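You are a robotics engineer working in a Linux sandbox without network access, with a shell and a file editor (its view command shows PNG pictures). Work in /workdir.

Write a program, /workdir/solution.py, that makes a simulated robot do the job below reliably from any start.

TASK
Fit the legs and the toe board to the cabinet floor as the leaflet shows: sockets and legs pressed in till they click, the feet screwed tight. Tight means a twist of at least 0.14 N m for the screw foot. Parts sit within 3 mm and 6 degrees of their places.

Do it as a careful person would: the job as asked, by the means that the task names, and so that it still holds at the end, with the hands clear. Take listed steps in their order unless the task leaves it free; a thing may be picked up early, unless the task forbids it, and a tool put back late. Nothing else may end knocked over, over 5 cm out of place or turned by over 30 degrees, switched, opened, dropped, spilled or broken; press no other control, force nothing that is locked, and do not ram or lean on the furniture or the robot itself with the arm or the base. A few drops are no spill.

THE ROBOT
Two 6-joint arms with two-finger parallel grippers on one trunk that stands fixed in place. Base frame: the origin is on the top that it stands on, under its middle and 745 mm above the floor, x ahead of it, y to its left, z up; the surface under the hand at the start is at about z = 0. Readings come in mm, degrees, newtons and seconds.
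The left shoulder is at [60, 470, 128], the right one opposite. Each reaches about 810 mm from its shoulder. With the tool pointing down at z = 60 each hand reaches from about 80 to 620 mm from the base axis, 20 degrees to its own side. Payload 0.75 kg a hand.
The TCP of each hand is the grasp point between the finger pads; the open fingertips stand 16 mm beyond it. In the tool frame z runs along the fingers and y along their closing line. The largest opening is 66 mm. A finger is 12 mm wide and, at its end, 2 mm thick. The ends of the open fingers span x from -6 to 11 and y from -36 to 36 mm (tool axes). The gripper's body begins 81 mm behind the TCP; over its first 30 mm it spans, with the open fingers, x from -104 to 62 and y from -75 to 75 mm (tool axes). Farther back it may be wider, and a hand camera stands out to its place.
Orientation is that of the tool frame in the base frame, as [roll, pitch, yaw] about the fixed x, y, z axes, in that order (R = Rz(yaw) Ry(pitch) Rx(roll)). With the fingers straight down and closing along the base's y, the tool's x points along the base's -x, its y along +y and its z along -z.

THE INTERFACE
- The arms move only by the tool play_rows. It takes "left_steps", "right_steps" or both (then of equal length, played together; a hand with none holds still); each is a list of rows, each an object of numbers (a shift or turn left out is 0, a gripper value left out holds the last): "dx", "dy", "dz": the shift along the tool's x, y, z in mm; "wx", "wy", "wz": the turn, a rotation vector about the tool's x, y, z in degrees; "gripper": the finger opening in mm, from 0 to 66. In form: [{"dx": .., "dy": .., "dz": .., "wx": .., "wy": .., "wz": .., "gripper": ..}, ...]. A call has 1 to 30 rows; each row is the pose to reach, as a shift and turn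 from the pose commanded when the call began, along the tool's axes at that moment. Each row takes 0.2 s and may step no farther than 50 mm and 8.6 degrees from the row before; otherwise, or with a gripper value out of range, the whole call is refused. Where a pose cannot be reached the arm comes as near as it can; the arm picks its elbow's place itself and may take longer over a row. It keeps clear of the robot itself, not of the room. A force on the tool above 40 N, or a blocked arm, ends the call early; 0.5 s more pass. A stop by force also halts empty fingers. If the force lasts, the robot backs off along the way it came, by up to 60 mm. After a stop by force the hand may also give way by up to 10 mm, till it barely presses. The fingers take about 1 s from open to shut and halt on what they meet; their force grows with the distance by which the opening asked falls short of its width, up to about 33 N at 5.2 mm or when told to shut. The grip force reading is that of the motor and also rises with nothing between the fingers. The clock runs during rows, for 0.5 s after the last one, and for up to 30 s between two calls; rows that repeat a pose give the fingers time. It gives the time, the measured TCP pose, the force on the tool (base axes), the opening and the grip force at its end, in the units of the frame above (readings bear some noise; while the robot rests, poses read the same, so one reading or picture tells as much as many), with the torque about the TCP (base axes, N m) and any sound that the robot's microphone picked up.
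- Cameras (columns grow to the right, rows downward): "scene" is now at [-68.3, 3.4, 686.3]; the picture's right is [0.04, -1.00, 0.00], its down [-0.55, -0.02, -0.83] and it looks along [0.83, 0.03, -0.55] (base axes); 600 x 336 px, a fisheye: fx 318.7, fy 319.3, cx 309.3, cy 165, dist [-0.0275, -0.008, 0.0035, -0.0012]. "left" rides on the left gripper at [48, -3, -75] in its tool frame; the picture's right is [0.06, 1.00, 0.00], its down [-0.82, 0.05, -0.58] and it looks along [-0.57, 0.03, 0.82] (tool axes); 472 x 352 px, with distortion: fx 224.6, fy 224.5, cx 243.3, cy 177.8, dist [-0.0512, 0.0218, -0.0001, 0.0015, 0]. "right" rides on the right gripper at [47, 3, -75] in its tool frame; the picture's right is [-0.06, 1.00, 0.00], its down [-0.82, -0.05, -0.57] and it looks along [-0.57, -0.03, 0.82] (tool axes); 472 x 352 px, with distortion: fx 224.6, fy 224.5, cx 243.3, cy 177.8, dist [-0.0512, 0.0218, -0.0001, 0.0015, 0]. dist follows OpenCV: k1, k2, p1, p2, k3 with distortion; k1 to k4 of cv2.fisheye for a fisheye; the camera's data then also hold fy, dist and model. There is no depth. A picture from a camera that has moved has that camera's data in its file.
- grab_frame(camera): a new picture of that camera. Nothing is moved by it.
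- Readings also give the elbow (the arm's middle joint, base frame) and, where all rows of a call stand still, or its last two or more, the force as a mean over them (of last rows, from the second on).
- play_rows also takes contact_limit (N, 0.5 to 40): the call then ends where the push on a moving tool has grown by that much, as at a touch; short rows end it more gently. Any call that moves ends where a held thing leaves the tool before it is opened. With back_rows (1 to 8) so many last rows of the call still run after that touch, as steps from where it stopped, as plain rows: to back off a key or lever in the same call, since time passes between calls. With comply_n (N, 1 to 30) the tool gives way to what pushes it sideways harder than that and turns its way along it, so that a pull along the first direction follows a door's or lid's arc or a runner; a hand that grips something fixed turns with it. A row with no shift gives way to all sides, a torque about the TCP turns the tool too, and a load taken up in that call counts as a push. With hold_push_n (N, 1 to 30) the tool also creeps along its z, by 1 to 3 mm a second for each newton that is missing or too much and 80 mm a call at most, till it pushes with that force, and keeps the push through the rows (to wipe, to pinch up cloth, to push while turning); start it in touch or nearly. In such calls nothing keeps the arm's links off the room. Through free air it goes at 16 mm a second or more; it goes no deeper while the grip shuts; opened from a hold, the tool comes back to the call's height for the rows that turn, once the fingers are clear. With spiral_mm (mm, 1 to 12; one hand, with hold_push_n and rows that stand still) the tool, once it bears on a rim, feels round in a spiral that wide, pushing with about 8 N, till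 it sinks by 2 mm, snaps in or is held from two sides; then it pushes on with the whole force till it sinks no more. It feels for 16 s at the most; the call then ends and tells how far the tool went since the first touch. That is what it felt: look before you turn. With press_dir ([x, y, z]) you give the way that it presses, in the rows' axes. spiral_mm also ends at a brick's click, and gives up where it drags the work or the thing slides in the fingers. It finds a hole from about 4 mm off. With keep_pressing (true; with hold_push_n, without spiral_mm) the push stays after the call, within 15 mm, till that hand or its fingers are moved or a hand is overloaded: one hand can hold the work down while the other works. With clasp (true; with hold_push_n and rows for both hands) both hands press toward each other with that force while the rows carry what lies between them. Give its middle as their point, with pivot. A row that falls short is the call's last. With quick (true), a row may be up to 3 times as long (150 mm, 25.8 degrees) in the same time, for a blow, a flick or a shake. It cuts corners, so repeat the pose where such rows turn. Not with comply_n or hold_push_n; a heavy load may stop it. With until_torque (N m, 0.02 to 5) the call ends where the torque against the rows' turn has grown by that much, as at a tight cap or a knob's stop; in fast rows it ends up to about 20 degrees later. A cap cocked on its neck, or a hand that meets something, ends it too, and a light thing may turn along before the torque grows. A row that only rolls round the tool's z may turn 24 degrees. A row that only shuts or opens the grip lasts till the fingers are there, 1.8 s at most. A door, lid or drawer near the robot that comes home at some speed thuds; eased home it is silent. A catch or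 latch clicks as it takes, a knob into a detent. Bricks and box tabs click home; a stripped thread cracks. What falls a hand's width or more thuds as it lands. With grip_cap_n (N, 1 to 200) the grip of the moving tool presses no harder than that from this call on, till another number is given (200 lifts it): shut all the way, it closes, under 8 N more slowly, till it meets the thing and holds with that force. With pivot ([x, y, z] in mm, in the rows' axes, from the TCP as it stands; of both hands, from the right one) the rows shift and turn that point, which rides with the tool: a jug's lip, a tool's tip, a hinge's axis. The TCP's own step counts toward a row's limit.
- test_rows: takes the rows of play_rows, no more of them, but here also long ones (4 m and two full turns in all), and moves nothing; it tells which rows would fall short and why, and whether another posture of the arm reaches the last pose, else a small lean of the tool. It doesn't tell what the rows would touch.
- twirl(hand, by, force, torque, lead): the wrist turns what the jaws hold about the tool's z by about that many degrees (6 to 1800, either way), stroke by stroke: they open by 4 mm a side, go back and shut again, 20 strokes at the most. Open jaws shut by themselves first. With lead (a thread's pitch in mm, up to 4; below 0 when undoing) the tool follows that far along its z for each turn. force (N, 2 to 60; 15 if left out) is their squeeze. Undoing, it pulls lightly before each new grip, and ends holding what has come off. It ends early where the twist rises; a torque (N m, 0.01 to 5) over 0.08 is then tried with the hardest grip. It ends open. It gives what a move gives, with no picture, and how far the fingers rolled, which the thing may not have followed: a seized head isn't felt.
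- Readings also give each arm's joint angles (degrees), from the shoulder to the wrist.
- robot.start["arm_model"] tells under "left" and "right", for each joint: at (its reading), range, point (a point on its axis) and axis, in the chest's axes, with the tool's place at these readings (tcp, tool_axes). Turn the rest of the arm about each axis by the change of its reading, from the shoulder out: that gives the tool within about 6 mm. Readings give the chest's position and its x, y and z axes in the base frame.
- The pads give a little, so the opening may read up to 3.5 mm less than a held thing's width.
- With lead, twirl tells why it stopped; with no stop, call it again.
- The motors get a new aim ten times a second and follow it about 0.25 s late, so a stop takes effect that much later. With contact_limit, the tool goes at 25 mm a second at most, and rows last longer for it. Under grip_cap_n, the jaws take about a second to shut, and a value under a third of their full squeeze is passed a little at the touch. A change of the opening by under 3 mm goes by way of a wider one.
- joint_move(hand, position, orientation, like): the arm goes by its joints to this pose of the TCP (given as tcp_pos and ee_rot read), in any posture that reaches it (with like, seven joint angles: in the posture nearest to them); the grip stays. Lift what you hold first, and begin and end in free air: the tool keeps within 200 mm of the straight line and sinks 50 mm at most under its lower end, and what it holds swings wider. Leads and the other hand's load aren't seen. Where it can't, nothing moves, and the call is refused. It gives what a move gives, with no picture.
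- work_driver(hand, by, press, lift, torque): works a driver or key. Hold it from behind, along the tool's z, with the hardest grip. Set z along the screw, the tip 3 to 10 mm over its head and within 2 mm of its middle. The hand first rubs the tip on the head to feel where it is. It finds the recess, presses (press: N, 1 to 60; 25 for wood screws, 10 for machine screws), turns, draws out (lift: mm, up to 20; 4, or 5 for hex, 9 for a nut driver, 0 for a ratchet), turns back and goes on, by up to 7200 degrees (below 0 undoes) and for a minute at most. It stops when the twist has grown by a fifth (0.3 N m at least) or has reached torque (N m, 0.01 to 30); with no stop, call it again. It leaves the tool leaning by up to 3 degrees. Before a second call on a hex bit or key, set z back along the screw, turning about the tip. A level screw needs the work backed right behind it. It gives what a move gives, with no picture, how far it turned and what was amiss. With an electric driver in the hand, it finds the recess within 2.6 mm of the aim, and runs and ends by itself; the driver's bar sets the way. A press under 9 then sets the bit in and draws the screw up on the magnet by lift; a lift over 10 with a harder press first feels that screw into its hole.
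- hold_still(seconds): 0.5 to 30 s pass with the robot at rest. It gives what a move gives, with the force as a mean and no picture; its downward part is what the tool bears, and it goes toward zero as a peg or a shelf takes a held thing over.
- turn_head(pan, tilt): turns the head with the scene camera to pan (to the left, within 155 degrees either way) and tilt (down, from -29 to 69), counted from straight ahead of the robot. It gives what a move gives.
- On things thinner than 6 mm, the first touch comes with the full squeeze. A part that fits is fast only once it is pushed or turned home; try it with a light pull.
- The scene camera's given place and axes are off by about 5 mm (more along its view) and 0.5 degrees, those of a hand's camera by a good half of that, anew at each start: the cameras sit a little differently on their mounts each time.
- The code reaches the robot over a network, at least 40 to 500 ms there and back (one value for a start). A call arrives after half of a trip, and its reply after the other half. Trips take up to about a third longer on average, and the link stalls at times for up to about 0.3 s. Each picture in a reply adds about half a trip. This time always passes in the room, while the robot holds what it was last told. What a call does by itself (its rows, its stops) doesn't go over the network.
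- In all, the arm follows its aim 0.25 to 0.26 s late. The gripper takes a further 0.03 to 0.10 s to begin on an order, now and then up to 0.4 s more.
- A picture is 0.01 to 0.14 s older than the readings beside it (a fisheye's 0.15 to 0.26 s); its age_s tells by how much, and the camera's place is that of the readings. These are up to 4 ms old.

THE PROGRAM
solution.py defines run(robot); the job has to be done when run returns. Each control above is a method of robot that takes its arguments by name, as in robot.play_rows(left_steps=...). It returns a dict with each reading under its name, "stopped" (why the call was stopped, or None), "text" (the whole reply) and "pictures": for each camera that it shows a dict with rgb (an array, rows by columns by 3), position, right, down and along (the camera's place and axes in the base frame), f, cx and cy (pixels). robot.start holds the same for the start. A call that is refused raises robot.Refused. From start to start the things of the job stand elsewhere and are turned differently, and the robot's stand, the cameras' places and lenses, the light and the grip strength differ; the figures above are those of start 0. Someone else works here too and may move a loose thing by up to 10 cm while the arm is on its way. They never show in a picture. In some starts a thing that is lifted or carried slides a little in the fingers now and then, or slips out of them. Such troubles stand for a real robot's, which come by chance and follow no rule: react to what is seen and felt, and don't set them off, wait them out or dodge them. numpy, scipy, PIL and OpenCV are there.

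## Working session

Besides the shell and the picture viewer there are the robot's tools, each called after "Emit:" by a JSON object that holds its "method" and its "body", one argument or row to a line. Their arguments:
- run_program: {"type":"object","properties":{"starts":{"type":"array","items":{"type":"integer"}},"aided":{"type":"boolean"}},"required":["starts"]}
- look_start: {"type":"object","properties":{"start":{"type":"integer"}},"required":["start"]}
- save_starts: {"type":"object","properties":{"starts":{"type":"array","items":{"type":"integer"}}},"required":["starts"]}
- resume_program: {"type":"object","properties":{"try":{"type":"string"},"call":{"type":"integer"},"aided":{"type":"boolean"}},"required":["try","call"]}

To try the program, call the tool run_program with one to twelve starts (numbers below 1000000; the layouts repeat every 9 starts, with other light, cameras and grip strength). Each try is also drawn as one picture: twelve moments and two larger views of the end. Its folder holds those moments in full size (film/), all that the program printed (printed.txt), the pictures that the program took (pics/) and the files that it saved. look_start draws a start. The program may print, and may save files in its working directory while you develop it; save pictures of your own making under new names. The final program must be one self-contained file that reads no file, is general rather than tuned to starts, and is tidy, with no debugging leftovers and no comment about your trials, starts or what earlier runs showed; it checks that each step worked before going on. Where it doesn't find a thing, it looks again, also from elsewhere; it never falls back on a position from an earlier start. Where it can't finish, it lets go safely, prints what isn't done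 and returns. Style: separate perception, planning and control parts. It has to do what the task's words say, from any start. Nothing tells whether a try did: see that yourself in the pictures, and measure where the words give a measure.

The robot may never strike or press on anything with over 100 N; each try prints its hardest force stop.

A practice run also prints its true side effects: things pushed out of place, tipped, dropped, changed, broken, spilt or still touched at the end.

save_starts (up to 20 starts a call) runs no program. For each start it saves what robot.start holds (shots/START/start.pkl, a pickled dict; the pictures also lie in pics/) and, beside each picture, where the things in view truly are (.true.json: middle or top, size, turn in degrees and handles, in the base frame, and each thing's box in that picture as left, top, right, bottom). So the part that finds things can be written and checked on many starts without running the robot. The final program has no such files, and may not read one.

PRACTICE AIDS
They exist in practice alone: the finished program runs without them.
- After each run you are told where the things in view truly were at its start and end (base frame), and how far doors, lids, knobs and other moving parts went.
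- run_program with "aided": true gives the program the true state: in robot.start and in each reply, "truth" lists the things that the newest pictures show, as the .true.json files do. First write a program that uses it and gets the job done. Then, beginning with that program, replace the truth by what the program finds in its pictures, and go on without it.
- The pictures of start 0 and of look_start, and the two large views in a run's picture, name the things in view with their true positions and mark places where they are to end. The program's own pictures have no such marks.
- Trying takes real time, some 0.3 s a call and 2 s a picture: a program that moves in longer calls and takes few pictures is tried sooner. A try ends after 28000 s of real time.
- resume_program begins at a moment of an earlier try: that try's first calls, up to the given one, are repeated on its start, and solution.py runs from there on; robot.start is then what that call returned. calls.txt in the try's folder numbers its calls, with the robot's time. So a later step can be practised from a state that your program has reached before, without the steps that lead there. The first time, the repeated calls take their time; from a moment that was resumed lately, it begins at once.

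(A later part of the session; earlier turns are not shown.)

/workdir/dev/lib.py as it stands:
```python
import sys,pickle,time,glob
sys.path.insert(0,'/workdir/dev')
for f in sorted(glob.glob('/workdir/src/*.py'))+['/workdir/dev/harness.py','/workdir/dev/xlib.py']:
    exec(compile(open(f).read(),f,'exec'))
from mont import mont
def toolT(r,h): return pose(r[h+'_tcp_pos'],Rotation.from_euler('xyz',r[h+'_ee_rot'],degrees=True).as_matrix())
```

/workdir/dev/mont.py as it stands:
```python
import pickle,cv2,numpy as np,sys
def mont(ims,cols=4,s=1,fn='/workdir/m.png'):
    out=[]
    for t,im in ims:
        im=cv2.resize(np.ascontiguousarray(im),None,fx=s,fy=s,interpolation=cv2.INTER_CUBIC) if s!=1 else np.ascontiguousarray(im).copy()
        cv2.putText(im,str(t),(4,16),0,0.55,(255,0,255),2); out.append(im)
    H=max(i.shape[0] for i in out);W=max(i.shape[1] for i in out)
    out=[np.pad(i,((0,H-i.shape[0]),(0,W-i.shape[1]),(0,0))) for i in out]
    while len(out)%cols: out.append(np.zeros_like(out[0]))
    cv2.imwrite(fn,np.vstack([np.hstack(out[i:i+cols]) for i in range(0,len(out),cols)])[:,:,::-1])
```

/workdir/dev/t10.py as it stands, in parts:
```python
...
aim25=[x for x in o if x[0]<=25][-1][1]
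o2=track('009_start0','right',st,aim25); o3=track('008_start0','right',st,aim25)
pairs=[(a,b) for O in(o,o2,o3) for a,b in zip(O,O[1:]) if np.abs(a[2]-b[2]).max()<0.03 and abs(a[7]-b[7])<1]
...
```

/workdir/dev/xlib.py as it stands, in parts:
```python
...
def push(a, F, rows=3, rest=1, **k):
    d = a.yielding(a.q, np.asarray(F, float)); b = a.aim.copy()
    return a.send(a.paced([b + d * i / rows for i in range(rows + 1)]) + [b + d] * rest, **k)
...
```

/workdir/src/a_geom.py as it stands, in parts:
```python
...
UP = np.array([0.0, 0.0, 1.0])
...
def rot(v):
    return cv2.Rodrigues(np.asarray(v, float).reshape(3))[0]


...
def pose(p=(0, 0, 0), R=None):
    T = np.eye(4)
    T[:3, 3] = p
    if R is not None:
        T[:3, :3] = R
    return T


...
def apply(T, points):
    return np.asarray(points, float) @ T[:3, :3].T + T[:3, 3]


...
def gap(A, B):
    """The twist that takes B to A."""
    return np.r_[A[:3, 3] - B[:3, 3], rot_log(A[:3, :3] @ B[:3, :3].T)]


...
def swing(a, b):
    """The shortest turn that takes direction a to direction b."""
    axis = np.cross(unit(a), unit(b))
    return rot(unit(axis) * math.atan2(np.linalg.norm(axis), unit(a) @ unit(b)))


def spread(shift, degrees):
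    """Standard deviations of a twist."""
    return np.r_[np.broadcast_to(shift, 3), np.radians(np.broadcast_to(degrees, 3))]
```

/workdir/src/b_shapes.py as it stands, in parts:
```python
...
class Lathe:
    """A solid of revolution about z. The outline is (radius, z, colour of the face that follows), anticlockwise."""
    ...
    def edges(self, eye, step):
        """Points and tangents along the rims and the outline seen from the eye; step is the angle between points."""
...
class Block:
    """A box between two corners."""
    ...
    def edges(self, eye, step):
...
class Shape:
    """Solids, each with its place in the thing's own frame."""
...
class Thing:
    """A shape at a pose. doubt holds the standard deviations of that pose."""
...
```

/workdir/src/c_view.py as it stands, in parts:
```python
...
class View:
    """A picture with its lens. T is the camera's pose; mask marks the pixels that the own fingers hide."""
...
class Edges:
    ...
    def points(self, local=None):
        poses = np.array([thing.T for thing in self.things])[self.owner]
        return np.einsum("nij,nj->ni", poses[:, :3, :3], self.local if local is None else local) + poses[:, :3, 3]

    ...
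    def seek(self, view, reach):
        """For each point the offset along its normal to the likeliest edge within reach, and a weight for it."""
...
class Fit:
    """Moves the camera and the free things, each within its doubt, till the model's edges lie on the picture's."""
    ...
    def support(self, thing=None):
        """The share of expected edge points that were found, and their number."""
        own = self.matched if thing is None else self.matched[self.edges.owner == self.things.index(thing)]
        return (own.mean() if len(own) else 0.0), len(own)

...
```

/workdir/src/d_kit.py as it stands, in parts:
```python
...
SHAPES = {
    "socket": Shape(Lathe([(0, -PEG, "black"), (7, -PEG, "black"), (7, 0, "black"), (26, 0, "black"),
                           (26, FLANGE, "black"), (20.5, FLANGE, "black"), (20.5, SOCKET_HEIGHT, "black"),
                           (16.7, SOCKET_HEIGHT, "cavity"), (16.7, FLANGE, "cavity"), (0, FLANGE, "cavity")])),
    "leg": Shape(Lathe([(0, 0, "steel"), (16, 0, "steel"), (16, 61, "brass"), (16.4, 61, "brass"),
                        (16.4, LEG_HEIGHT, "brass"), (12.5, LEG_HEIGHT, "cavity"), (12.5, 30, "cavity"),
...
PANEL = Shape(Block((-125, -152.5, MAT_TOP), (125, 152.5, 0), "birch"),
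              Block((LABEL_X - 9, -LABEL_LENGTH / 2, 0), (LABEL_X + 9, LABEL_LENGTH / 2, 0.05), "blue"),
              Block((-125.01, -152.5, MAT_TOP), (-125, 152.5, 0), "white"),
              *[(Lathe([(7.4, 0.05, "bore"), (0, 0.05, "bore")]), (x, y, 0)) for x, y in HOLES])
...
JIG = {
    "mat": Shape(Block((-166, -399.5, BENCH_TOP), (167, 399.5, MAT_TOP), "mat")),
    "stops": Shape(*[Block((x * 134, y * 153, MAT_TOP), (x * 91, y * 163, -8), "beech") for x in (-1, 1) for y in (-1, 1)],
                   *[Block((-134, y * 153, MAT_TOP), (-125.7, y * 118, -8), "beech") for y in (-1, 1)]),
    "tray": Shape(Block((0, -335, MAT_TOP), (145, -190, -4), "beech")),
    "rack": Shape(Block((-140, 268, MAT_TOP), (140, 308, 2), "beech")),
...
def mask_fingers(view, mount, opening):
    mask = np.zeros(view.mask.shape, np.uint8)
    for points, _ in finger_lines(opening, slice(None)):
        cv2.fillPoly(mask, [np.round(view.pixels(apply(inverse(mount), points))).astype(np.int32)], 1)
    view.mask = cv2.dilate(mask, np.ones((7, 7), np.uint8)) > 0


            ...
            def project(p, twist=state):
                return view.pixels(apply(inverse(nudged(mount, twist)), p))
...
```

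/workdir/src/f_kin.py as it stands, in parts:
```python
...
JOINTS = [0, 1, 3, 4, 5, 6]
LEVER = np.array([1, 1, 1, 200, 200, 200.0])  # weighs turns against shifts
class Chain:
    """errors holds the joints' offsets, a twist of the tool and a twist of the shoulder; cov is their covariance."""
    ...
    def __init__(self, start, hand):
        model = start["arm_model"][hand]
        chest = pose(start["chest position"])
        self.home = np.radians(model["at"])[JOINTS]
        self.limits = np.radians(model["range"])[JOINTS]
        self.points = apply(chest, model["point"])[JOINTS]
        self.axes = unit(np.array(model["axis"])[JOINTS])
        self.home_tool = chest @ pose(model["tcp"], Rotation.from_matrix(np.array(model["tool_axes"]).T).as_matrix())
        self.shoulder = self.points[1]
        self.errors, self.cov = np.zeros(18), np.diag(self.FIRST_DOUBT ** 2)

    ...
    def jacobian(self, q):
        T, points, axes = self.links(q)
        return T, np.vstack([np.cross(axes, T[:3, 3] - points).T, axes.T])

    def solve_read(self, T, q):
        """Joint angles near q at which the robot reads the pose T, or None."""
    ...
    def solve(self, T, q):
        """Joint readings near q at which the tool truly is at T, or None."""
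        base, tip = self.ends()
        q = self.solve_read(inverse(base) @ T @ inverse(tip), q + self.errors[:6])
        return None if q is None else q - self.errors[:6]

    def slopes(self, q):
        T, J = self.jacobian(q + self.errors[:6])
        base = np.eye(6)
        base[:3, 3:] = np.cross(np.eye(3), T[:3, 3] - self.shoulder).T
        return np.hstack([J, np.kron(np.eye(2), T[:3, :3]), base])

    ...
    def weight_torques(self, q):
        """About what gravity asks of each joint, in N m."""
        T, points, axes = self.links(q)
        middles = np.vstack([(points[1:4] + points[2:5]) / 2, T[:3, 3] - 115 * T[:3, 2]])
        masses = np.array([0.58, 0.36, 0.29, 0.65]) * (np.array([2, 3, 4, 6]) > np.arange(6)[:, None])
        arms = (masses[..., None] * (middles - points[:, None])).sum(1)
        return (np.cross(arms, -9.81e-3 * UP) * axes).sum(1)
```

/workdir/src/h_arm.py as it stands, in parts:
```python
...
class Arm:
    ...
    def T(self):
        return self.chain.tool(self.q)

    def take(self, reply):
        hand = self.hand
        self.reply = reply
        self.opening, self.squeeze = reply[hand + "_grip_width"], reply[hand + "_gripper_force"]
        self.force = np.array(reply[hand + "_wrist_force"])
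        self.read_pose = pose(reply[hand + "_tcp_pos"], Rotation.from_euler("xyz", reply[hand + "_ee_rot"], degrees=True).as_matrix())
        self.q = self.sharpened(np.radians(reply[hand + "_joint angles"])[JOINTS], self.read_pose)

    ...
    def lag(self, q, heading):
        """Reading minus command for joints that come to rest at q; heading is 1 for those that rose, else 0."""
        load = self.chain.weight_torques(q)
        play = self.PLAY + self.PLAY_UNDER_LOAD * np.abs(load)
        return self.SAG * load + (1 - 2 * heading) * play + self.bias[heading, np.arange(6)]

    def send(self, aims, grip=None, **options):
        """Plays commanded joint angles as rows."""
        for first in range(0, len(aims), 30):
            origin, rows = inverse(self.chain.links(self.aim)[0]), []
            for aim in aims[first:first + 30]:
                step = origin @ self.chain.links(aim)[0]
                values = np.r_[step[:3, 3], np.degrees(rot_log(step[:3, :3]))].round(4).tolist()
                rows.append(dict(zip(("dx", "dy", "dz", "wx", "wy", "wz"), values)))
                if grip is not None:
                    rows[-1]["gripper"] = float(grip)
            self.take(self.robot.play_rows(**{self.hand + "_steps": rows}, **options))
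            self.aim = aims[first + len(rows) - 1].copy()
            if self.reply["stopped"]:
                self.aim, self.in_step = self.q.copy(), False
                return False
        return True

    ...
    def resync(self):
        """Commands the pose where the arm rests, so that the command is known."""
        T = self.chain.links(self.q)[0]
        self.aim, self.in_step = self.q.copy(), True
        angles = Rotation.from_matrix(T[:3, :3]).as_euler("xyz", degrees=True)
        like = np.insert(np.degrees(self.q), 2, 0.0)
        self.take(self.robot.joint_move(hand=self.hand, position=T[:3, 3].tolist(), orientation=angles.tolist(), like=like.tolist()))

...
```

View /workdir/m.png

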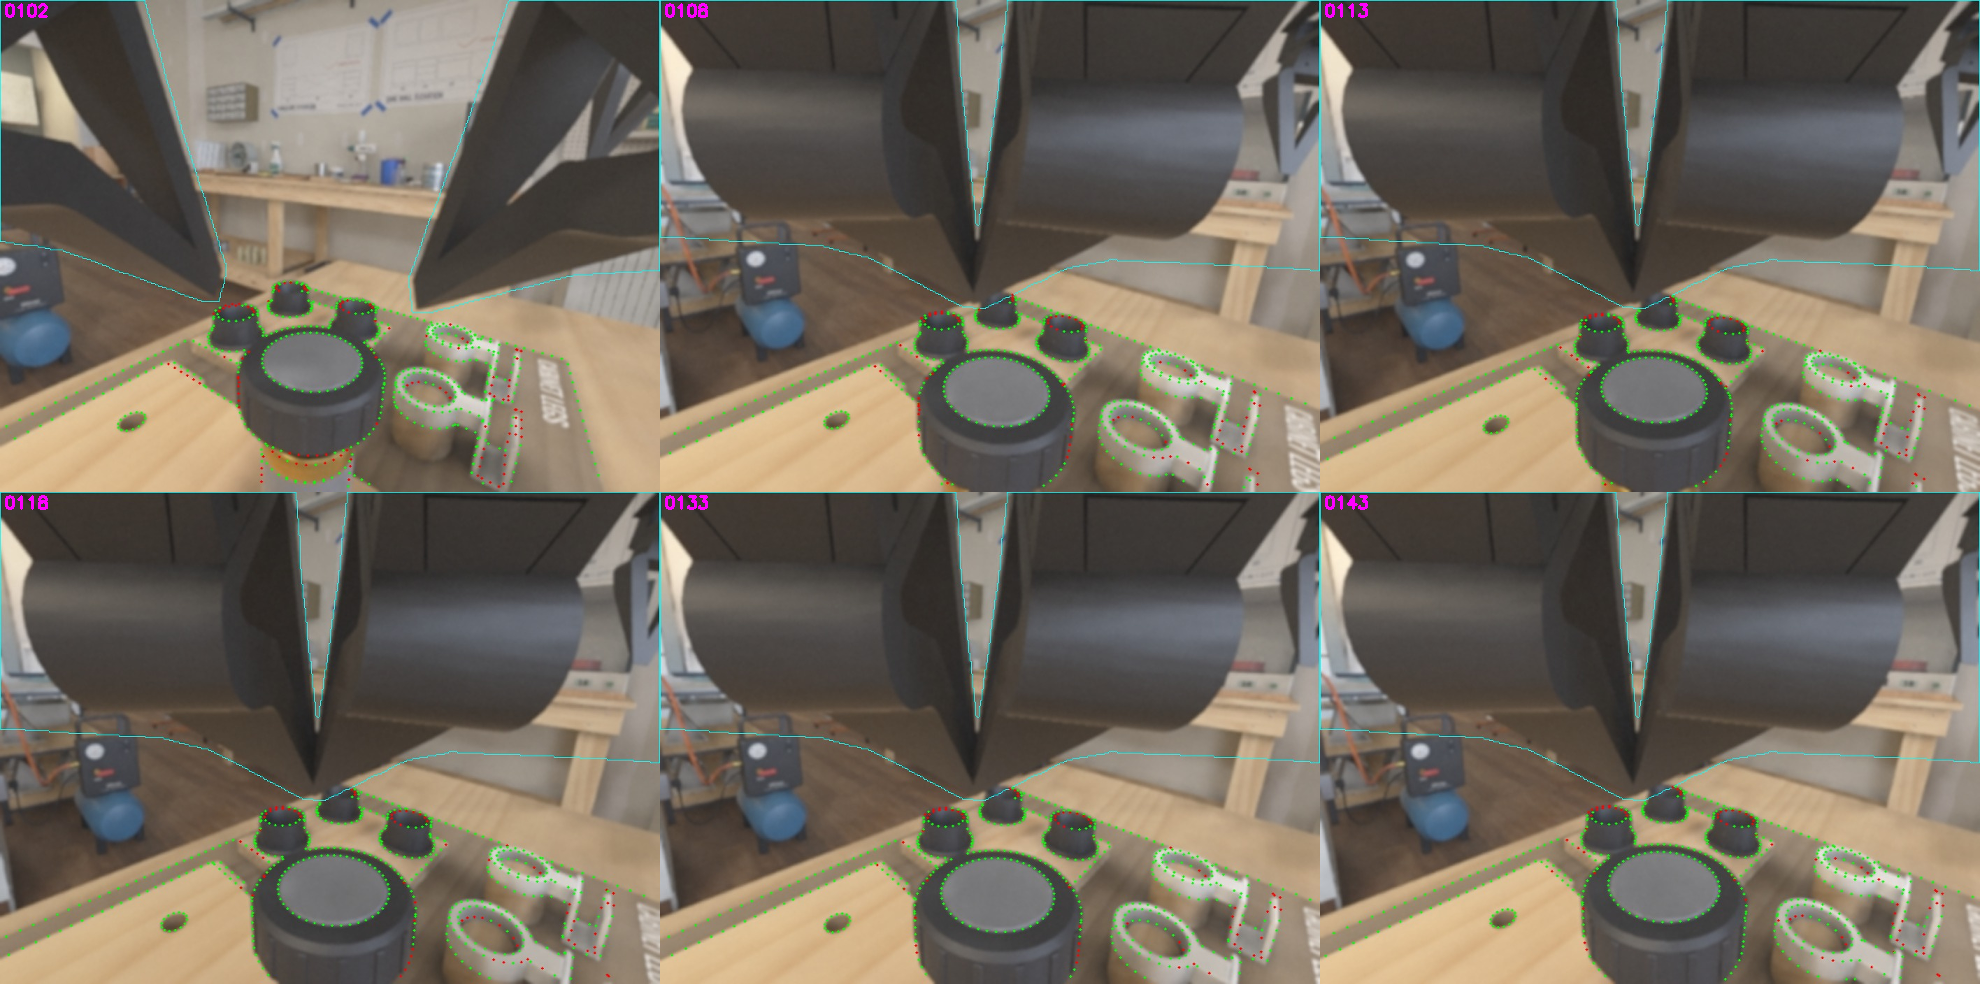

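```bash
cd /workdir; python3 - <<'E'
import pickle,numpy as np
for run,y in (('012_start1',175),('011_start0',-35)):
    l=pickle.load(open(f'/workdir/runs/{run}/log.pkl','rb'))
    for n,name,k,r in l:
        if name=='grab_frame':
            o=[]
            for nm in ('socket','cabinet leg','foot','panel'):
                c=[t for t in r['truth'] if nm in t['name'] and (nm=='panel' or np.hypot(t['centre'][0]-475,t['centre'][1]-y)<15)]
                o.append((c[0]['centre'],c[0]['foot_top_z'],c[0]['yaw'],c[0]['tilt']) if c else None)
            print(n,r.get('time_s'),*o[:3], (o[2][2]-o[1][2]+180)%360-180 if o[1] and o[2] else '', o[3] and (o[3][0],o[3][2]))
E
ls runs/012_start1 runs/012_start1/film | head -60
```

```text
123 None ([475.0, 175.0, 38.0], [19.0, 57.0], 123.0, 1) ([475.0, 175.0, 69.0], [34.0, 103.0], 84.0, 1) ([477.0, 174.0, 111.0], [94.0, 128.0], 53.0, 1) -31.0 ([520.0, 70.0, 21.0], 90.0)
128 None ([475.0, 175.0, 38.0], [19.0, 57.0], 123.0, 1) ([475.0, 175.0, 69.0], [34.0, 103.0], 84.0, 1) ([477.0, 174.0, 111.0], [94.0, 128.0], 53.0, 1) -31.0 ([520.0, 70.0, 21.0], 90.0)
136 None ([475.0, 175.0, 38.0], [19.0, 57.0], 123.0, 1) ([475.0, 174.0, 69.0], [34.0, 103.0], 83.0, 1) ([476.0, 173.0, 110.0], [93.0, 127.0], -154.0, 1) 123.0 ([520.0, 70.0, 21.0], 90.0)
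139 None ([475.0, 175.0, 38.0], [19.0, 57.0], 123.0, 1) ([475.0, 174.0, 69.0], [34.0, 103.0], 83.0, 1) ([476.0, 173.0, 110.0], [93.0, 127.0], -154.0, 1) 123.0 ([520.0, 70.0, 21.0], 90.0)
144 None ([475.0, 175.0, 38.0], [19.0, 57.0], 123.0, 1) ([476.0, 174.0, 69.0], [34.0, 103.0], 83.0, 1) ([477.0, 174.0, 108.0], [91.0, 126.0], -2.0, 1) -85.0 ([520.0, 70.0, 21.0], 90.0)
147 None ([475.0, 175.0, 38.0], [19.0, 57.0], 123.0, 1) ([476.0, 174.0, 69.0], [34.0, 103.0], 83.0, 1) ([477.0, 174.0, 108.0], [91.0, 126.0], -2.0, 1) -85.0 ([520.0, 70.0, 21.0], 90.0)
152 None ([475.0, 175.0, 38.0], [19.0, 57.0], 123.0, 1) ([476.0, 174.0, 69.0], [34.0, 103.0], 83.0, 1) ([476.0, 173.0, 107.0], [89.0, 124.0], 151.0, 2) 68.0 ([520.0, 70.0, 21.0], 90.0)
155 None ([475.0, 175.0, 38.0], [19.0, 57.0], 123.0, 1) ([476.0, 174.0, 69.0], [34.0, 103.0], 83.0, 1) ([476.0, 173.0, 107.0], [89.0, 124.0], 151.0, 1) 68.0 ([520.0, 70.0, 21.0], 90.0)
161 None ([475.0, 175.0, 38.0], [19.0, 57.0], 122.0, 1) ([476.0, 174.0, 69.0], [34.0, 103.0], 83.0, 2) ([476.0, 173.0, 105.0], [88.0, 122.0], -58.0, 2) -141.0 ([520.0, 70.0, 21.0], 90.0)
164 None ([475.0, 175.0, 38.0], [19.0, 57.0], 122.0, 1) ([476.0, 174.0, 69.0], [34.0, 103.0], 83.0, 1) ([476.0, 173.0, 105.0], [88.0, 122.0], -58.0, 1) -141.0 ([520.0, 70.0, 21.0], 90.0)
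171 None ([475.0, 175.0, 38.0], [19.0, 58.0], 122.0, 2) ([476.0, 174.0, 69.0], [34.0, 103.0], 82.0, 2) ([477.0, 174.0, 103.0], [86.0, 120.0], 93.0, 2) 11.0 ([520.0, 70.0, 21.0], 90.0)
174 None ([475.0, 175.0, 38.0], [19.0, 58.0], 122.0, 2) ([476.0, 174.0, 69.0], [34.0, 103.0], 82.0, 2) ([477.0, 174.0, 103.0], [86.0, 120.0], 93.0, 2) 11.0 ([520.0, 70.0, 21.0], 90.0)
179 None ([475.0, 175.0, 38.0], [19.0, 58.0], -39.0, 2) ([476.0, 175.0, 69.0], [34.0, 103.0], -79.0, 2) ([477.0, 174.0, 103.0], [85.0, 120.0], -111.0, 2) -32.0 ([520.0, 70.0, 21.0], 90.0)
182 None ([475.0, 175.0, 38.0], [19.0, 57.0], -39.0, 1) ([476.0, 175.0, 69.0], [34.0, 103.0], -79.0, 1) ([477.0, 174.0, 103.0], [86.0, 120.0], -111.0, 1) -32.0 ([520.0, 70.0, 21.0], 90.0)
187 None ([475.0, 175.0, 38.0], [19.0, 57.0], 131.0, 1) ([476.0, 175.0, 69.0], [34.0, 103.0], 91.0, 1) ([477.0, 175.0, 102.0], [85.0, 120.0], 59.0, 1) -32.0 ([520.0, 70.0, 21.0], 90.0)
190 None ([475.0, 175.0, 38.0], [19.0, 57.0], 131.0, 1) ([476.0, 175.0, 69.0], [34.0, 103.0], 91.0, 1) ([476.0, 175.0, 102.0], [85.0, 119.0], 59.0, 1) -32.0 ([520.0, 70.0, 21.0], 90.0)
197 None ([476.0, 174.0, 39.0], [19.0, 58.0], -65.0, 2) ([475.0, 173.0, 69.0], [35.0, 104.0], -105.0, 2) ([475.0, 172.0, 103.0], [85.0, 121.0], -139.0, 2) -34.0 ([520.0, 70.0, 21.0], 90.0)
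200 None ([476.0, 174.0, 39.0], [19.0, 58.0], -65.0, 2) ([475.0, 173.0, 69.0], [35.0, 104.0], -105.0, 2) ([475.0, 172.0, 103.0], [85.0, 121.0], -139.0, 2) -34.0 ([520.0, 70.0, 21.0], 90.0)
207 None ([476.0, 175.0, 38.0], [19.0, 58.0], 88.0, 2) ([477.0, 175.0, 69.0], [34.0, 103.0], 48.0, 2) ([478.0, 174.0, 103.0], [85.0, 120.0], 13.0, 2) -35.0 ([520.0, 70.0, 21.0], 90.0)
210 None ([476.0, 175.0, 38.0], [19.0, 57.0], 88.0, 1) ([477.0, 175.0, 69.0], [34.0, 103.0], 48.0, 1) ([478.0, 174.0, 103.0], [85.0, 120.0], 13.0, 1) -35.0 ([520.0, 70.0, 21.0], 90.0)
218 None ([476.0, 175.0, 38.0], [19.0, 56.0], -120.0, 0) ([476.0, 175.0, 68.0], [34.0, 103.0], -160.0, 0) ([476.0, 174.0, 102.0], [86.0, 119.0], 165.0, 0) -35.0 ([520.0, 70.0, 21.0], 90.0)
221 None ([476.0, 175.0, 38.0], [19.0, 56.0], -120.0, 0) ([476.0, 175.0, 68.0], [34.0, 103.0], -160.0, 0) ([476.0, 174.0, 102.0], [86.0, 119.0], 165.0, 0) -35.0 ([520.0, 70.0, 21.0], 90.0)
226 None ([476.0, 175.0, 38.0], [19.0, 56.0], 34.0, 0) ([476.0, 175.0, 68.0], [34.0, 102.0], -6.0, 0) ([476.0, 175.0, 102.0], [86.0, 119.0], -42.0, 0) -36.0 ([520.0, 70.0, 21.0], 90.0)
229 None ([476.0, 175.0, 38.0], [19.0, 56.0], 33.0, 0) ([476.0, 175.0, 68.0], [34.0, 102.0], -6.0, 0) ([476.0, 175.0, 102.0], [86.0, 119.0], -41.0, 0) -35.0 ([520.0, 70.0, 21.0], 90.0)
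234 None ([476.0, 175.0, 38.0], [19.0, 57.0], -173.0, 1) ([476.0, 175.0, 68.0], [34.0, 103.0], 147.0, 1) ([476.0, 174.0, 102.0], [86.0, 119.0], 112.0, 1) -35.0 ([520.0, 70.0, 21.0], 90.0)
237 None ([476.0, 175.0, 38.0], [19.0, 57.0], -173.0, 1) ([476.0, 175.0, 68.0], [34.0, 103.0], 147.0, 1) ([476.0, 174.0, 102.0], [86.0, 119.0], 112.0, 1) -35.0 ([520.0, 70.0, 21.0], 90.0)
245 None ([476.0, 174.0, 39.0], [19.0, 58.0], -17.0, 2) ([475.0, 173.0, 69.0], [34.0, 104.0], -57.0, 2) ([475.0, 172.0, 103.0], [85.0, 121.0], -95.0, 2) -38.0 ([520.0, 70.0, 21.0], 90.0)
248 None ([476.0, 174.0, 39.0], [19.0, 58.0], -17.0, 2) ([475.0, 173.0, 69.0], [34.0, 104.0], -57.0, 2) ([475.0, 172.0, 103.0], [85.0, 121.0], -95.0, 2) -38.0 ([520.0, 70.0, 21.0], 90.0)
256 None ([476.0, 175.0, 38.0], [19.0, 57.0], 134.0, 1) ([476.0, 175.0, 69.0], [34.0, 103.0], 94.0, 1) ([476.0, 176.0, 102.0], [85.0, 119.0], 57.0, 1) -37.0 ([521.0, 70.0, 21.0], 90.0)
259 None ([476.0, 175.0, 38.0], [19.0, 57.0], 134.0, 1) ([476.0, 175.0, 69.0], [34.0, 103.0], 94.0, 1) ([476.0, 176.0, 102.0], [86.0, 119.0], 57.0, 1) -37.0 ([521.0, 70.0, 21.0], 90.0)
267 None ([475.0, 174.0, 39.0], [19.0, 59.0], -71.0, 3) ([474.0, 173.0, 70.0], [35.0, 105.0], -111.0, 3) ([473.0, 171.0, 103.0], [85.0, 121.0], -150.0, 3) -39.0 ([521.0, 70.0, 21.0], 90.0)
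102 None ([474.0, -35.0, 38.0], [19.0, 56.0], 102.0, 0) ([475.0, -35.0, 68.0], [34.0, 102.0], 68.0, 0) ([475.0, -35.0, 111.0], [94.0, 127.0], 28.0, 0) -40.0 ([520.0, 70.0, 21.0], 90.0)
108 None ([475.0, -35.0, 38.0], [19.0, 58.0], 103.0, 1) ([475.0, -35.0, 69.0], [34.0, 103.0], 69.0, 1) ([476.0, -36.0, 111.0], [94.0, 128.0], 28.0, 1) -41.0 ([520.0, 70.0, 21.0], 90.0)
113 None ([475.0, -35.0, 39.0], [18.0, 60.0], 105.0, 3) ([477.0, -36.0, 70.0], [35.0, 105.0], 71.0, 3) ([479.0, -37.0, 112.0], [93.0, 130.0], 21.0, 3) -50.0 ([520.0, 70.0, 21.0], 90.0)
118 None ([475.0, -35.0, 39.0], [18.0, 60.0], 108.0, 4) ([477.0, -36.0, 70.0], [35.0, 105.0], 74.0, 4) ([480.0, -37.0, 112.0], [93.0, 131.0], 23.0, 4) -51.0 ([520.0, 70.0, 21.0], 90.0)
123 None ([475.0, -35.0, 39.0], [18.0, 60.0], 111.0, 4) ([477.0, -36.0, 70.0], [35.0, 105.0], 77.0, 4) ([480.0, -37.0, 112.0], [93.0, 131.0], 26.0, 4) -51.0 ([520.0, 70.0, 21.0], 90.0)
128 None ([475.0, -35.0, 39.0], [18.0, 60.0], 113.0, 4) ([477.0, -36.0, 70.0], [35.0, 105.0], 79.0, 4) ([480.0, -37.0, 112.0], [93.0, 131.0], 28.0, 4) -51.0 ([520.0, 70.0, 21.0], 90.0)
133 None ([475.0, -35.0, 39.0], [18.0, 60.0], 115.0, 4) ([478.0, -35.0, 70.0], [35.0, 105.0], 81.0, 4) ([480.0, -36.0, 112.0], [93.0, 131.0], 30.0, 4) -51.0 ([520.0, 70.0, 21.0], 90.0)
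138 None ([476.0, -35.0, 39.0], [18.0, 60.0], 117.0, 4) ([478.0, -35.0, 70.0], [35.0, 105.0], 83.0, 4) ([481.0, -35.0, 112.0], [93.0, 131.0], 31.0, 4) -52.0 ([520.0, 70.0, 21.0], 90.0)
143 None ([475.0, -35.0, 39.0], [18.0, 60.0], 118.0, 4) ([477.0, -35.0, 70.0], [35.0, 105.0], 85.0, 4) ([480.0, -35.0, 112.0], [93.0, 131.0], 33.0, 4) -52.0 ([520.0, 70.0, 21.0], 90.0)
runs/012_start1:
calls.txt
film
film.png
fit_0123.jpg
log.pkl
pics
printed.txt
solution.py

runs/012_start1/film:
00_0s.png
01_25s.png
02_42s.png
03_63s.png
04_86s.png
05_111s.png
06_131s.png
07_164s.png
08_205s.png
09_256s.png
10_302s.png
11_365s.png
```

View /workdir/runs/012_start1/film.png

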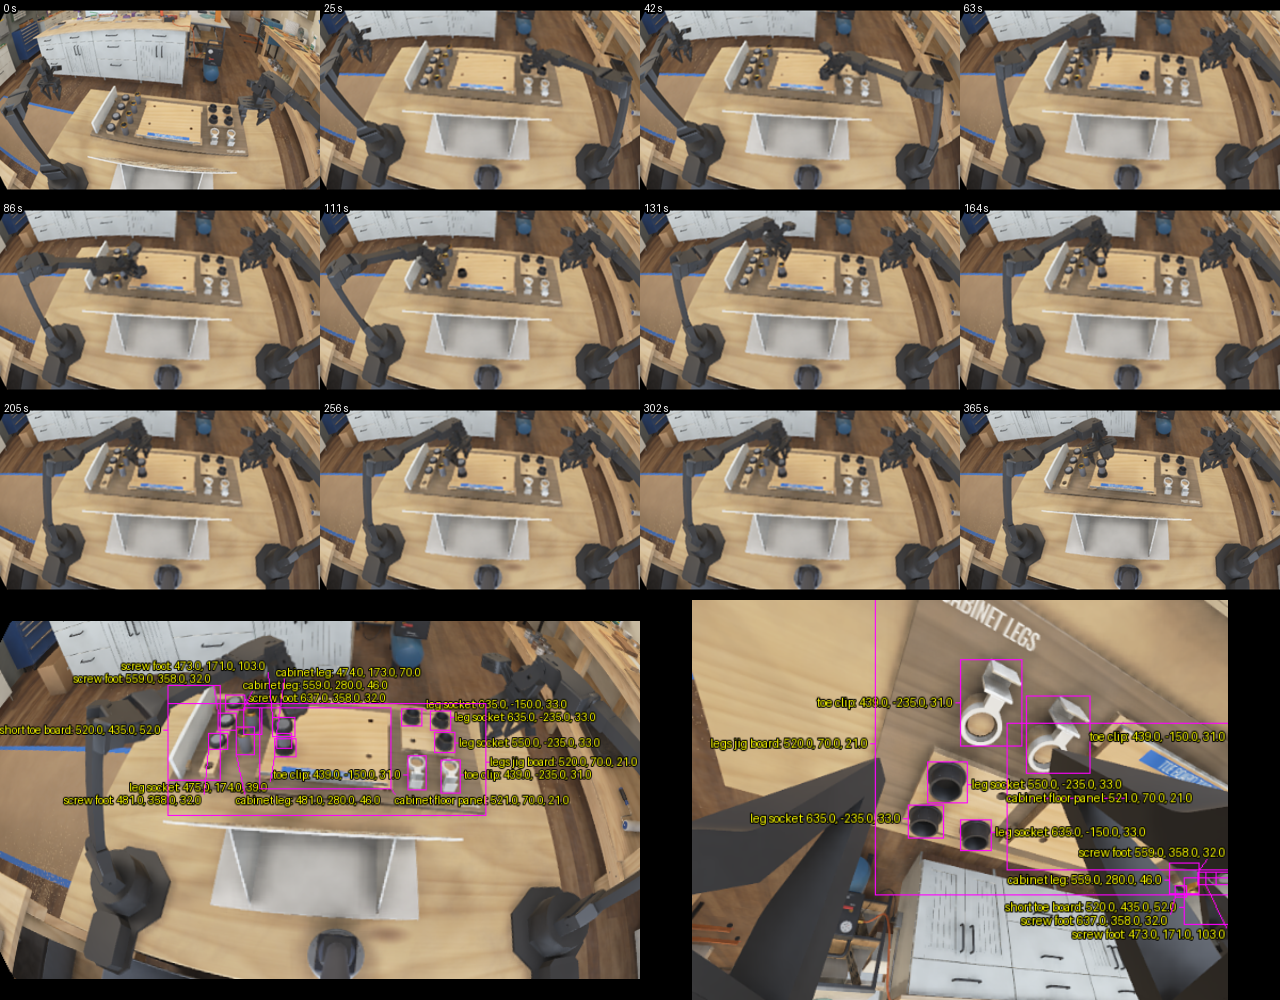

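```bash
cd /workdir/dev; cat > t11.py <<'E'
from lib import *
# zoomed crops of held parts
def pic(run,n):
    l=pickle.load(open(f'/workdir/runs/{run}/log.pkl','rb'))
    r=[r for m,name,k,r in l if m==n and name=='grab_frame'][0]
    return list(r['pictures'].values())[0]['rgb'][::-1,::-1]
ims=[]
for run,n,box in (('010_start0',26,(156,150,316,300)),('010_start2',26,(156,150,316,300)),('010_start0',41,(156,180,316,330)),('010_start0',93,(156,160,316,310)),('010_start0',69,(136,160,336,348)),('010_start3',104,(106,110,366,352)),('010_start3',98,(106,110,366,352)),('010_start3',108,(106,110,366,352))):
    im=pic(run,n)[box[1]:box[3],box[0]:box[2]]
    im=(255*(im/255.)**0.6).astype(np.uint8)
    ims.append((f'{run} {n}',cv2.resize(im,(480,450),interpolation=cv2.INTER_CUBIC)))
mont(ims,4,1)
E
python3 t11.py
```

```text
(no output)
```

View /workdir/m.png

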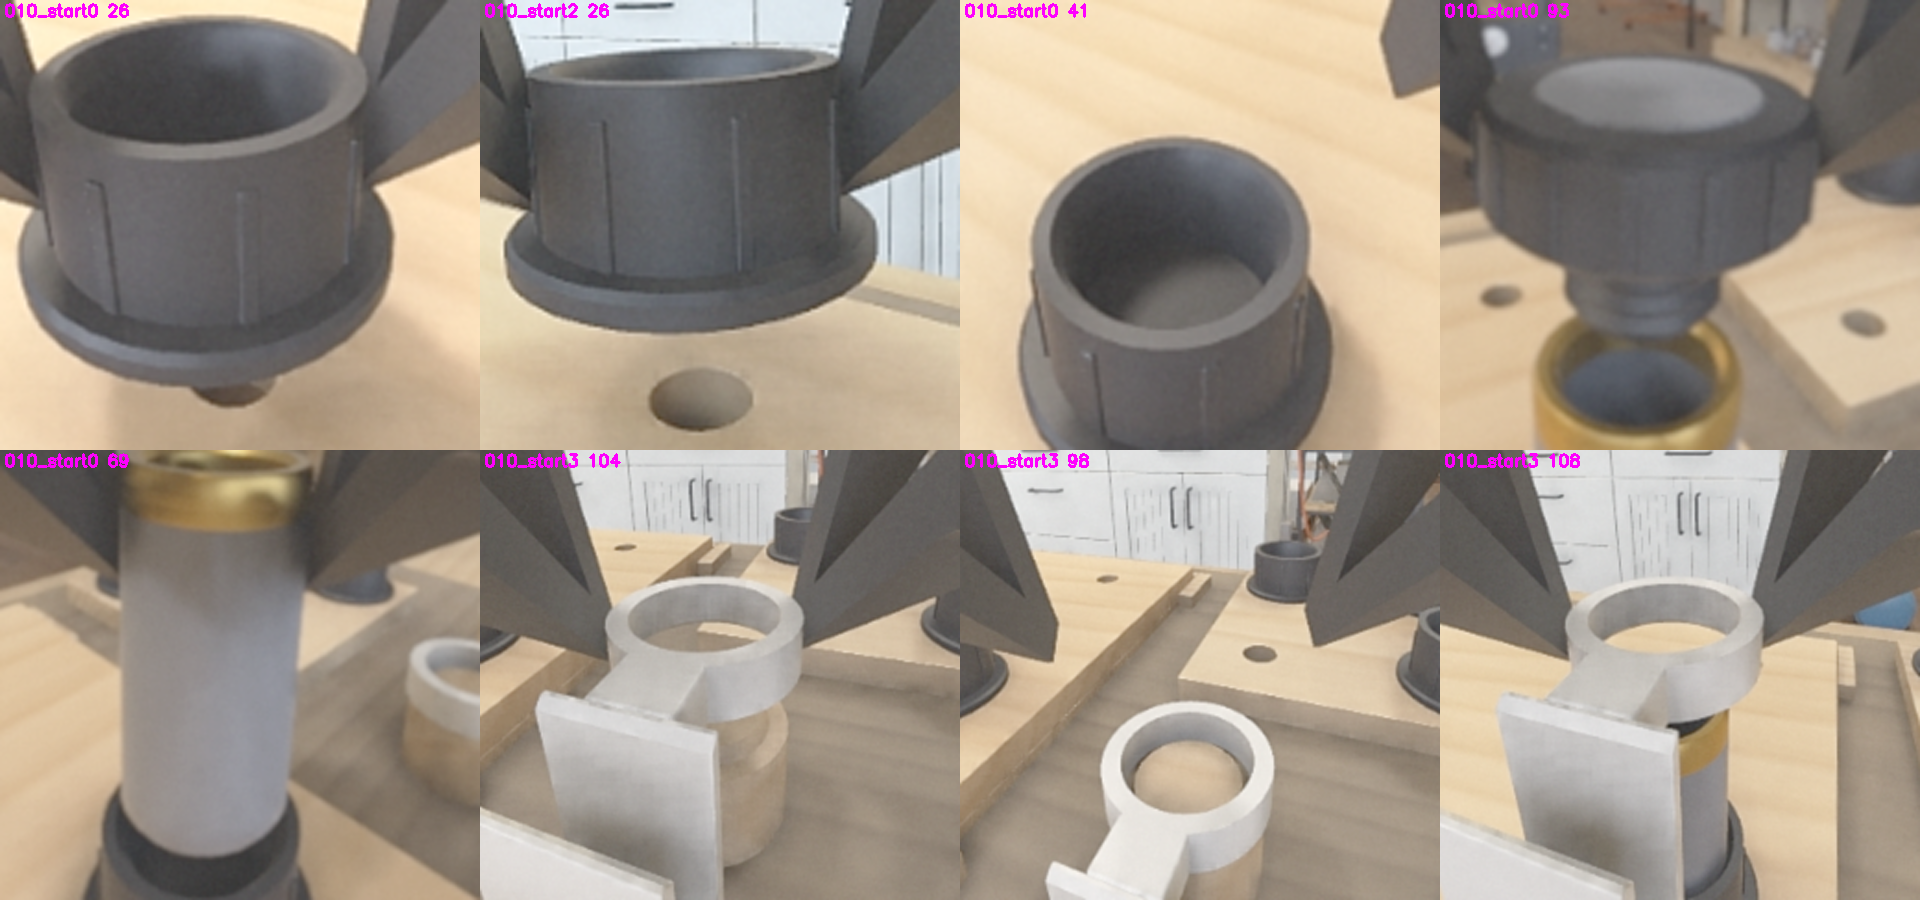

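```bash
cd /workdir/dev; cat > t12.py <<'E'
from lib import *
import copy
data=[]
for run in ('010_start0','010_start1','010_start2','010_start3','011_start0'):
    l=pickle.load(open(f'/workdir/runs/{run}/log.pkl','rb'))
    G={n:r for n,name,k,r in l if name=='grab_frame'}
    last=None
    for n,name,k,s in l:
        if name=='state':
            if run=='010_start0' and n>103 or run=='010_start1' and n>122 or run=='011_start0' and n>108: continue
            data.append((run,n,G[n],s))
print(len(data))
OUT={'socket':[[0,-11,"black"],[7,-11,"black"],[7,0,"black"],[26,0,"black"],[26,3.5,"black"],[20.5,4,"black"],[20.5,26,"black"],[16.7,26,"cavity"],[16.7,4,"cavity"],[0,4,"cavity"]],
 'leg':[[0,0,"steel"],[16,0,"steel"],[16,61,"brass"],[16.4,61,"brass"],[16.4,68,"brass"],[12.5,68,"brass"],[11.5,63,"cavity"],[11.5,30,"cavity"],[0,30,"cavity"]],
 'foot':[[0,-19,"black"],[10.5,-19,"black"],[10.5,0,"black"],[23.2,0,"black"],[23.2,11,"black"],[21,14,"black"],[16,14,"pad"],[0,14,"pad"]],
 'clip':[[16.75,0,"white"],[21.5,0,"white"],[21.5,12,"white"],[16.75,12,"white"],[16.75,0,"white"]]}
BL=np.array([[-34,-8,0,-19,8,12],[-37.3,-15,-26,-34,15,12],[-53.5,-15,-26,-50.7,15,12],[-50.7,-15,-26,-37.3,15,-23]],float)
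def shapes():
    S={k:Shape(Lathe([tuple(o) for o in OUT[k]])) for k in ('socket','leg','foot')}
    OUT['clip'][-1][:2]=OUT['clip'][0][:2]
    S['clip']=Shape(Lathe([tuple(o) for o in OUT['clip']]),*[Block(b[:3],b[3:],'white') for b in BL])
    S['board']=SHAPES['board']; S['panel']=PANEL; S.update(JIG); return S
idx={}
for k in OUT:
    for i in range(len(OUT[k])): idx[k,i,0]=len(idx); idx[k,i,1]=len(idx)
for b in range(4):
    for j in range(6): idx['B',b,j]=len(idx)
N=len(idx); x0=np.zeros(N)
poses={}
for it in range(3):
    S=shapes(); Hs=np.zeros((N,N)); gs=np.zeros(N); cnt=np.zeros(N); sup=[]
    for run,n,r,s in data:
        v=View(r['pictures'][s['hand']]); v.T=poses.get((run,n),(s['cam'],))[0]; mask_fingers(v,s['mount'],s['opening'])
        W=[Thing(k,S[k],T.copy()) for k,T in s['W']]; free=[]
        for i,t in enumerate(W):
            if t.kind in OUT:
                c=[u for u in r['truth'] if t.kind in u['name'].split()[-1]]
                if not c: continue
                ref=apply(t.T,t.shape.middle); u=min(c,key=lambda u:np.linalg.norm(ref-u['centre']))
                if np.linalg.norm(ref-u['centre'])>6: continue
                home=(t.p[1]>260 or t.p[1]<-140) and i!=s['held']
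                if home:
                    z={'socket':25,'leg':12,'foot':34,'clip':38}[t.kind]; t.T=pose([u['centre'][0]+16*(t.kind=='clip'),u['centre'][1],z]); t.doubt=np.r_[.2,.2,.1,0,0,0]
                else:
                    up=u['tilt']==0
                    if up: t.T=pose(t.p,swing(t.T[:3,2],UP)@t.T[:3,:3])
                    t.T[2,3]+=u['centre'][2]-apply(t.T,t.shape.middle)[2]
                    t.doubt=np.r_[1,1,.3,np.radians([.25,.25,2] if up else [1.5,1.5,2])]
                if (run,n) in poses and not home: pass
                free.append(t)
        f=Fit(v,W,np.diag(spread(1,.4)**2),free).solve()
        if f.support()[0]<.4: continue
        poses[run,n]=(v.T,); sup.append(f.support()[0])
        uv,normal,off,w=f.edges.seek(v,2); J=f.slopes(uv,normal); w=w/(1+(off/0.9)**2)**2/1.6**2
        P=f.edges.points(); push=np.stack([((v.project(P+.02*a)-uv)*normal).sum(1)/.02 for a in np.eye(3)],1)
        D=np.zeros((len(uv),N))
        for j in range(len(uv)):
            t=W[f.edges.owner[j]]
            if t.kind not in OUT: continue
            p=f.edges.local[j]; pl=push[j]@t.T[:3,:3]; rr=np.hypot(*p[:2]); O=np.array([o[:2] for o in OUT[t.kind]],float)
            d=np.hypot(*(O-[rr,p[2]]).T); rad=pl[:2]@p[:2]/rr
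            if d.min()<1e-3: i=d.argmin(); D[j,idx[t.kind,i,0]]=rad; D[j,idx[t.kind,i,1]]=pl[2]; continue
            L=np.hypot(*np.diff(O,axis=0).T); e=d[:-1]+d[1:]-L
            if e.min()<1e-3: i=e.argmin(); sh=d[i]/L[i]; D[j,idx[t.kind,i,0]]=rad*(1-sh); D[j,idx[t.kind,i+1,0]]=rad*sh; continue
            for b in range(4):
                on=np.abs(BL[b]-np.r_[p,p])<1e-4
                if on.sum()>=2 and (p>BL[b,:3]-1e-4).all() and (p<BL[b,3:]+1e-4).all():
                    for c in np.flatnonzero(on): D[j,idx['B',b,c]]=pl[c%3]
                    break
        A=np.linalg.inv(J.T@(J*w[:,None])+f.prior_info); B=J.T@(D*w[:,None]); g=J.T@(w*off)-f.prior_info@f.state
        Hs+=D.T@(D*w[:,None])-B.T@A@B; gs+=D.T@(w*off)-B.T@A@g; cnt+=(np.abs(D)>0).T@(w>0.1).astype(float)
    C=np.linalg.inv(Hs+np.eye(N)*1.0); dx=C@(gs-x0); x0+=dx
    for key,i in idx.items():
        if key[0]=='B': BL[key[1],key[2]]+=dx[i]
        else: OUT[key[0]][key[1]][key[2]]+=dx[i]
    print('iter',it,np.mean(sup),len(sup))
sd=np.sqrt(np.diag(C))
for k in OUT:
    print(k)
    for i,o in enumerate(OUT[k]): print('   %6.2f %6.2f %s  sd %.2f %.2f n %d'%(o[0],o[1],o[2],sd[idx[k,i,0]],sd[idx[k,i,1]],cnt[idx[k,i,1]]))
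for b in range(4): print(BL[b],[round(sd[idx['B',b,j]],2) for j in range(6)])
E
time python3 t12.py
```

```text
80
iter 0 0.7152008207496755 80
iter 1 0.7515026483955525 80
iter 2 0.7661719293240662 80
socket
     0.00 -11.00 black  sd 1.00 1.00 n 0
     6.63 -10.34 black  sd 0.88 0.57 n 6
     7.00   0.00 black  sd 1.00 1.00 n 0
    25.78   0.43 black  sd 0.06 0.11 n 851
    25.90   3.16 black  sd 0.04 0.11 n 1281
    20.92   4.00 black  sd 0.14 1.00 n 0
    20.92  26.12 black  sd 0.04 0.07 n 1567
    17.23  26.35 cavity  sd 0.06 0.07 n 1025
    16.60   4.47 cavity  sd 0.58 0.65 n 7
     0.00   4.00 cavity  sd 1.00 1.00 n 0
leg
     0.00   0.00 steel  sd 1.00 1.00 n 0
    15.91   1.02 steel  sd 0.06 0.16 n 359
    16.03  60.19 brass  sd 0.05 0.09 n 649
    16.01  60.18 brass  sd 0.07 0.09 n 667
    16.12  67.67 brass  sd 0.06 0.09 n 472
    12.27  67.00 brass  sd 0.05 0.08 n 651
    11.57  62.59 cavity  sd 0.33 0.28 n 32
    11.47  29.98 cavity  sd 0.99 1.00 n 0
     0.00  30.00 cavity  sd 1.00 1.00 n 0
foot
     0.00 -19.00 black  sd 1.00 1.00 n 0
    10.54 -18.50 black  sd 0.43 0.52 n 19
    10.53   0.00 black  sd 1.00 1.00 n 0
    23.43  -0.39 black  sd 0.07 0.13 n 675
    24.00  11.45 black  sd 0.06 0.17 n 420
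    22.22  13.83 black  sd 0.14 0.13 n 664
    15.87  14.28 pad  sd 0.04 0.08 n 1465
     0.00  14.00 pad  sd 1.00 1.00 n 0
clip
    17.37   0.30 white  sd 0.76 0.56 n 36
    21.44   0.47 white  sd 0.10 0.13 n 415
    21.62  12.63 white  sd 0.06 0.09 n 746
    16.65  12.53 white  sd 0.05 0.09 n 758
    17.26   0.23 white  sd 1.00 1.00 n 0
[-34.    -7.85   0.97 -19.     7.93  12.2 ] [np.float64(1.0), np.float64(0.17), np.float64(0.23), np.float64(1.0), np.float64(0.19), np.float64(0.15)]
[-37.2  -14.79 -25.67 -33.85  14.65  12.1 ] [np.float64(0.1), np.float64(0.22), np.float64(0.43), np.float64(0.1), np.float64(0.22), np.float64(0.18)]
[-53.34 -15.24 -25.83 -50.53  14.61  12.21] [np.float64(0.12), np.float64(0.96), np.float64(0.83), np.float64(0.15), np.float64(0.4), np.float64(0.4)]
[-50.7  -15.7  -24.88 -37.5   15.39 -23.53] [np.float64(1.0), np.float64(0.66), np.float64(0.42), np.float64(0.86), np.float64(0.59), np.float64(0.36)]
real	0m26.811s
user	0m49.845s
sys	0m0.291s
```

```bash
cd /workdir/dev; cat > t13.py <<'E'
from lib import *
# joint torque (from the read wrench) against lag
rows=[]
for run in ('010_start0','010_start1','010_start2','010_start3','009_start0'):
    st=pickle.load(open(f'/workdir/shots/{run[-1]}/start.pkl','rb')); l=pickle.load(open(f'/workdir/runs/{run}/log.pkl','rb'))
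    if run=='010_start1': l=[e for e in l if e[0]<=119]+pickle.load(open('/workdir/runs/012_start1/log.pkl','rb'))
    for h in ('left','right'):
        ch=Chain(st,h); cmd=None
        for n,name,k,r in l:
            if name=='joint_move' and k['hand']==h: cmd=pose(k['position'],Rotation.from_euler('xyz',k['orientation'],degrees=True).as_matrix())
            elif name=='play_rows' and h+'_steps' in k and cmd is not None:
                s=k[h+'_steps'][-1]; cmd=cmd@pose([s['dx'],s['dy'],s['dz']],rot(np.radians([s['wx'],s['wy'],s['wz']])))
                if r['stopped']: cmd=None; continue
                q=np.radians(r[h+'_joint angles'])[JOINTS]; T=toolT(r,h); now,J=ch.jacobian(q); Jl=J*LEVER[:,None]
                q=q+np.linalg.solve(Jl.T@Jl+900*np.eye(6),Jl.T@(gap(T,now)*LEVER)); a=ch.solve_read(cmd,q)
                if a is None: continue
                tau=J[:3].T@np.array(r[h+'_wrist_force'])/1000+J[3:].T@np.array(r[h+'_moment'])
                rows.append(np.r_[np.degrees(q-a),tau,ch.weight_torques(q),r[h+'_wrist_force'],n,int(run[-1])])
R=np.array(rows); np.save('/tmp/lag.npy',R); print(R.shape)
for j in range(6):
    X=np.c_[R[:,j],R[:,12+j],np.ones(len(R))]; c=np.linalg.lstsq(X,R[:,6+j],rcond=None)[0]
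    print(j,'tau = %.3f*lag %+.3f*grav %+.3f'%tuple(c),'deg/Nm %.2f'%(1/c[0]),'resid',(R[:,6+j]-X@c).std().round(3),'lag range',R[:,j].min().round(2),R[:,j].max().round(2))
im=np.full((700,1500,3),255,np.uint8)
for j in range(6):
    x,y=R[:,j],R[:,6+j]; ox,oy=(j%3)*500,(j//3)*350
    for a,b in zip(x,y): cv2.circle(im,(int(ox+20+460*(a-x.min())/np.ptp(x)),int(oy+330-310*(b-y.min())/np.ptp(y))),2,(0,0,200),-1)
    cv2.putText(im,'j%d lag %.1f..%.1f tau %.2f..%.2f'%(j,x.min(),x.max(),y.min(),y.max()),(ox+10,oy+20),0,.55,(0,0,0),1)
cv2.imwrite('/workdir/m.png',im)
E
python3 t13.py
```

```text
(538, 23)
0 tau = 1.018*lag +0.000*grav -0.008 deg/Nm 0.98 resid 0.547 lag range -1.03 1.08
1 tau = 1.120*lag -0.413*grav +1.377 deg/Nm 0.89 resid 2.349 lag range -8.39 7.57
2 tau = 0.785*lag +1.970*grav -6.377 deg/Nm 1.27 resid 2.275 lag range -3.61 23.27
3 tau = -0.000*lag +0.363*grav +0.002 deg/Nm -5233.86 resid 0.144 lag range -49.06 18.04
4 tau = -0.022*lag +0.046*grav +0.264 deg/Nm -44.91 resid 1.348 lag range -10.77 14.01
5 tau = 0.002*lag +4.991*grav +0.009 deg/Nm 549.71 resid 0.054 lag range -18.29 49.06
```

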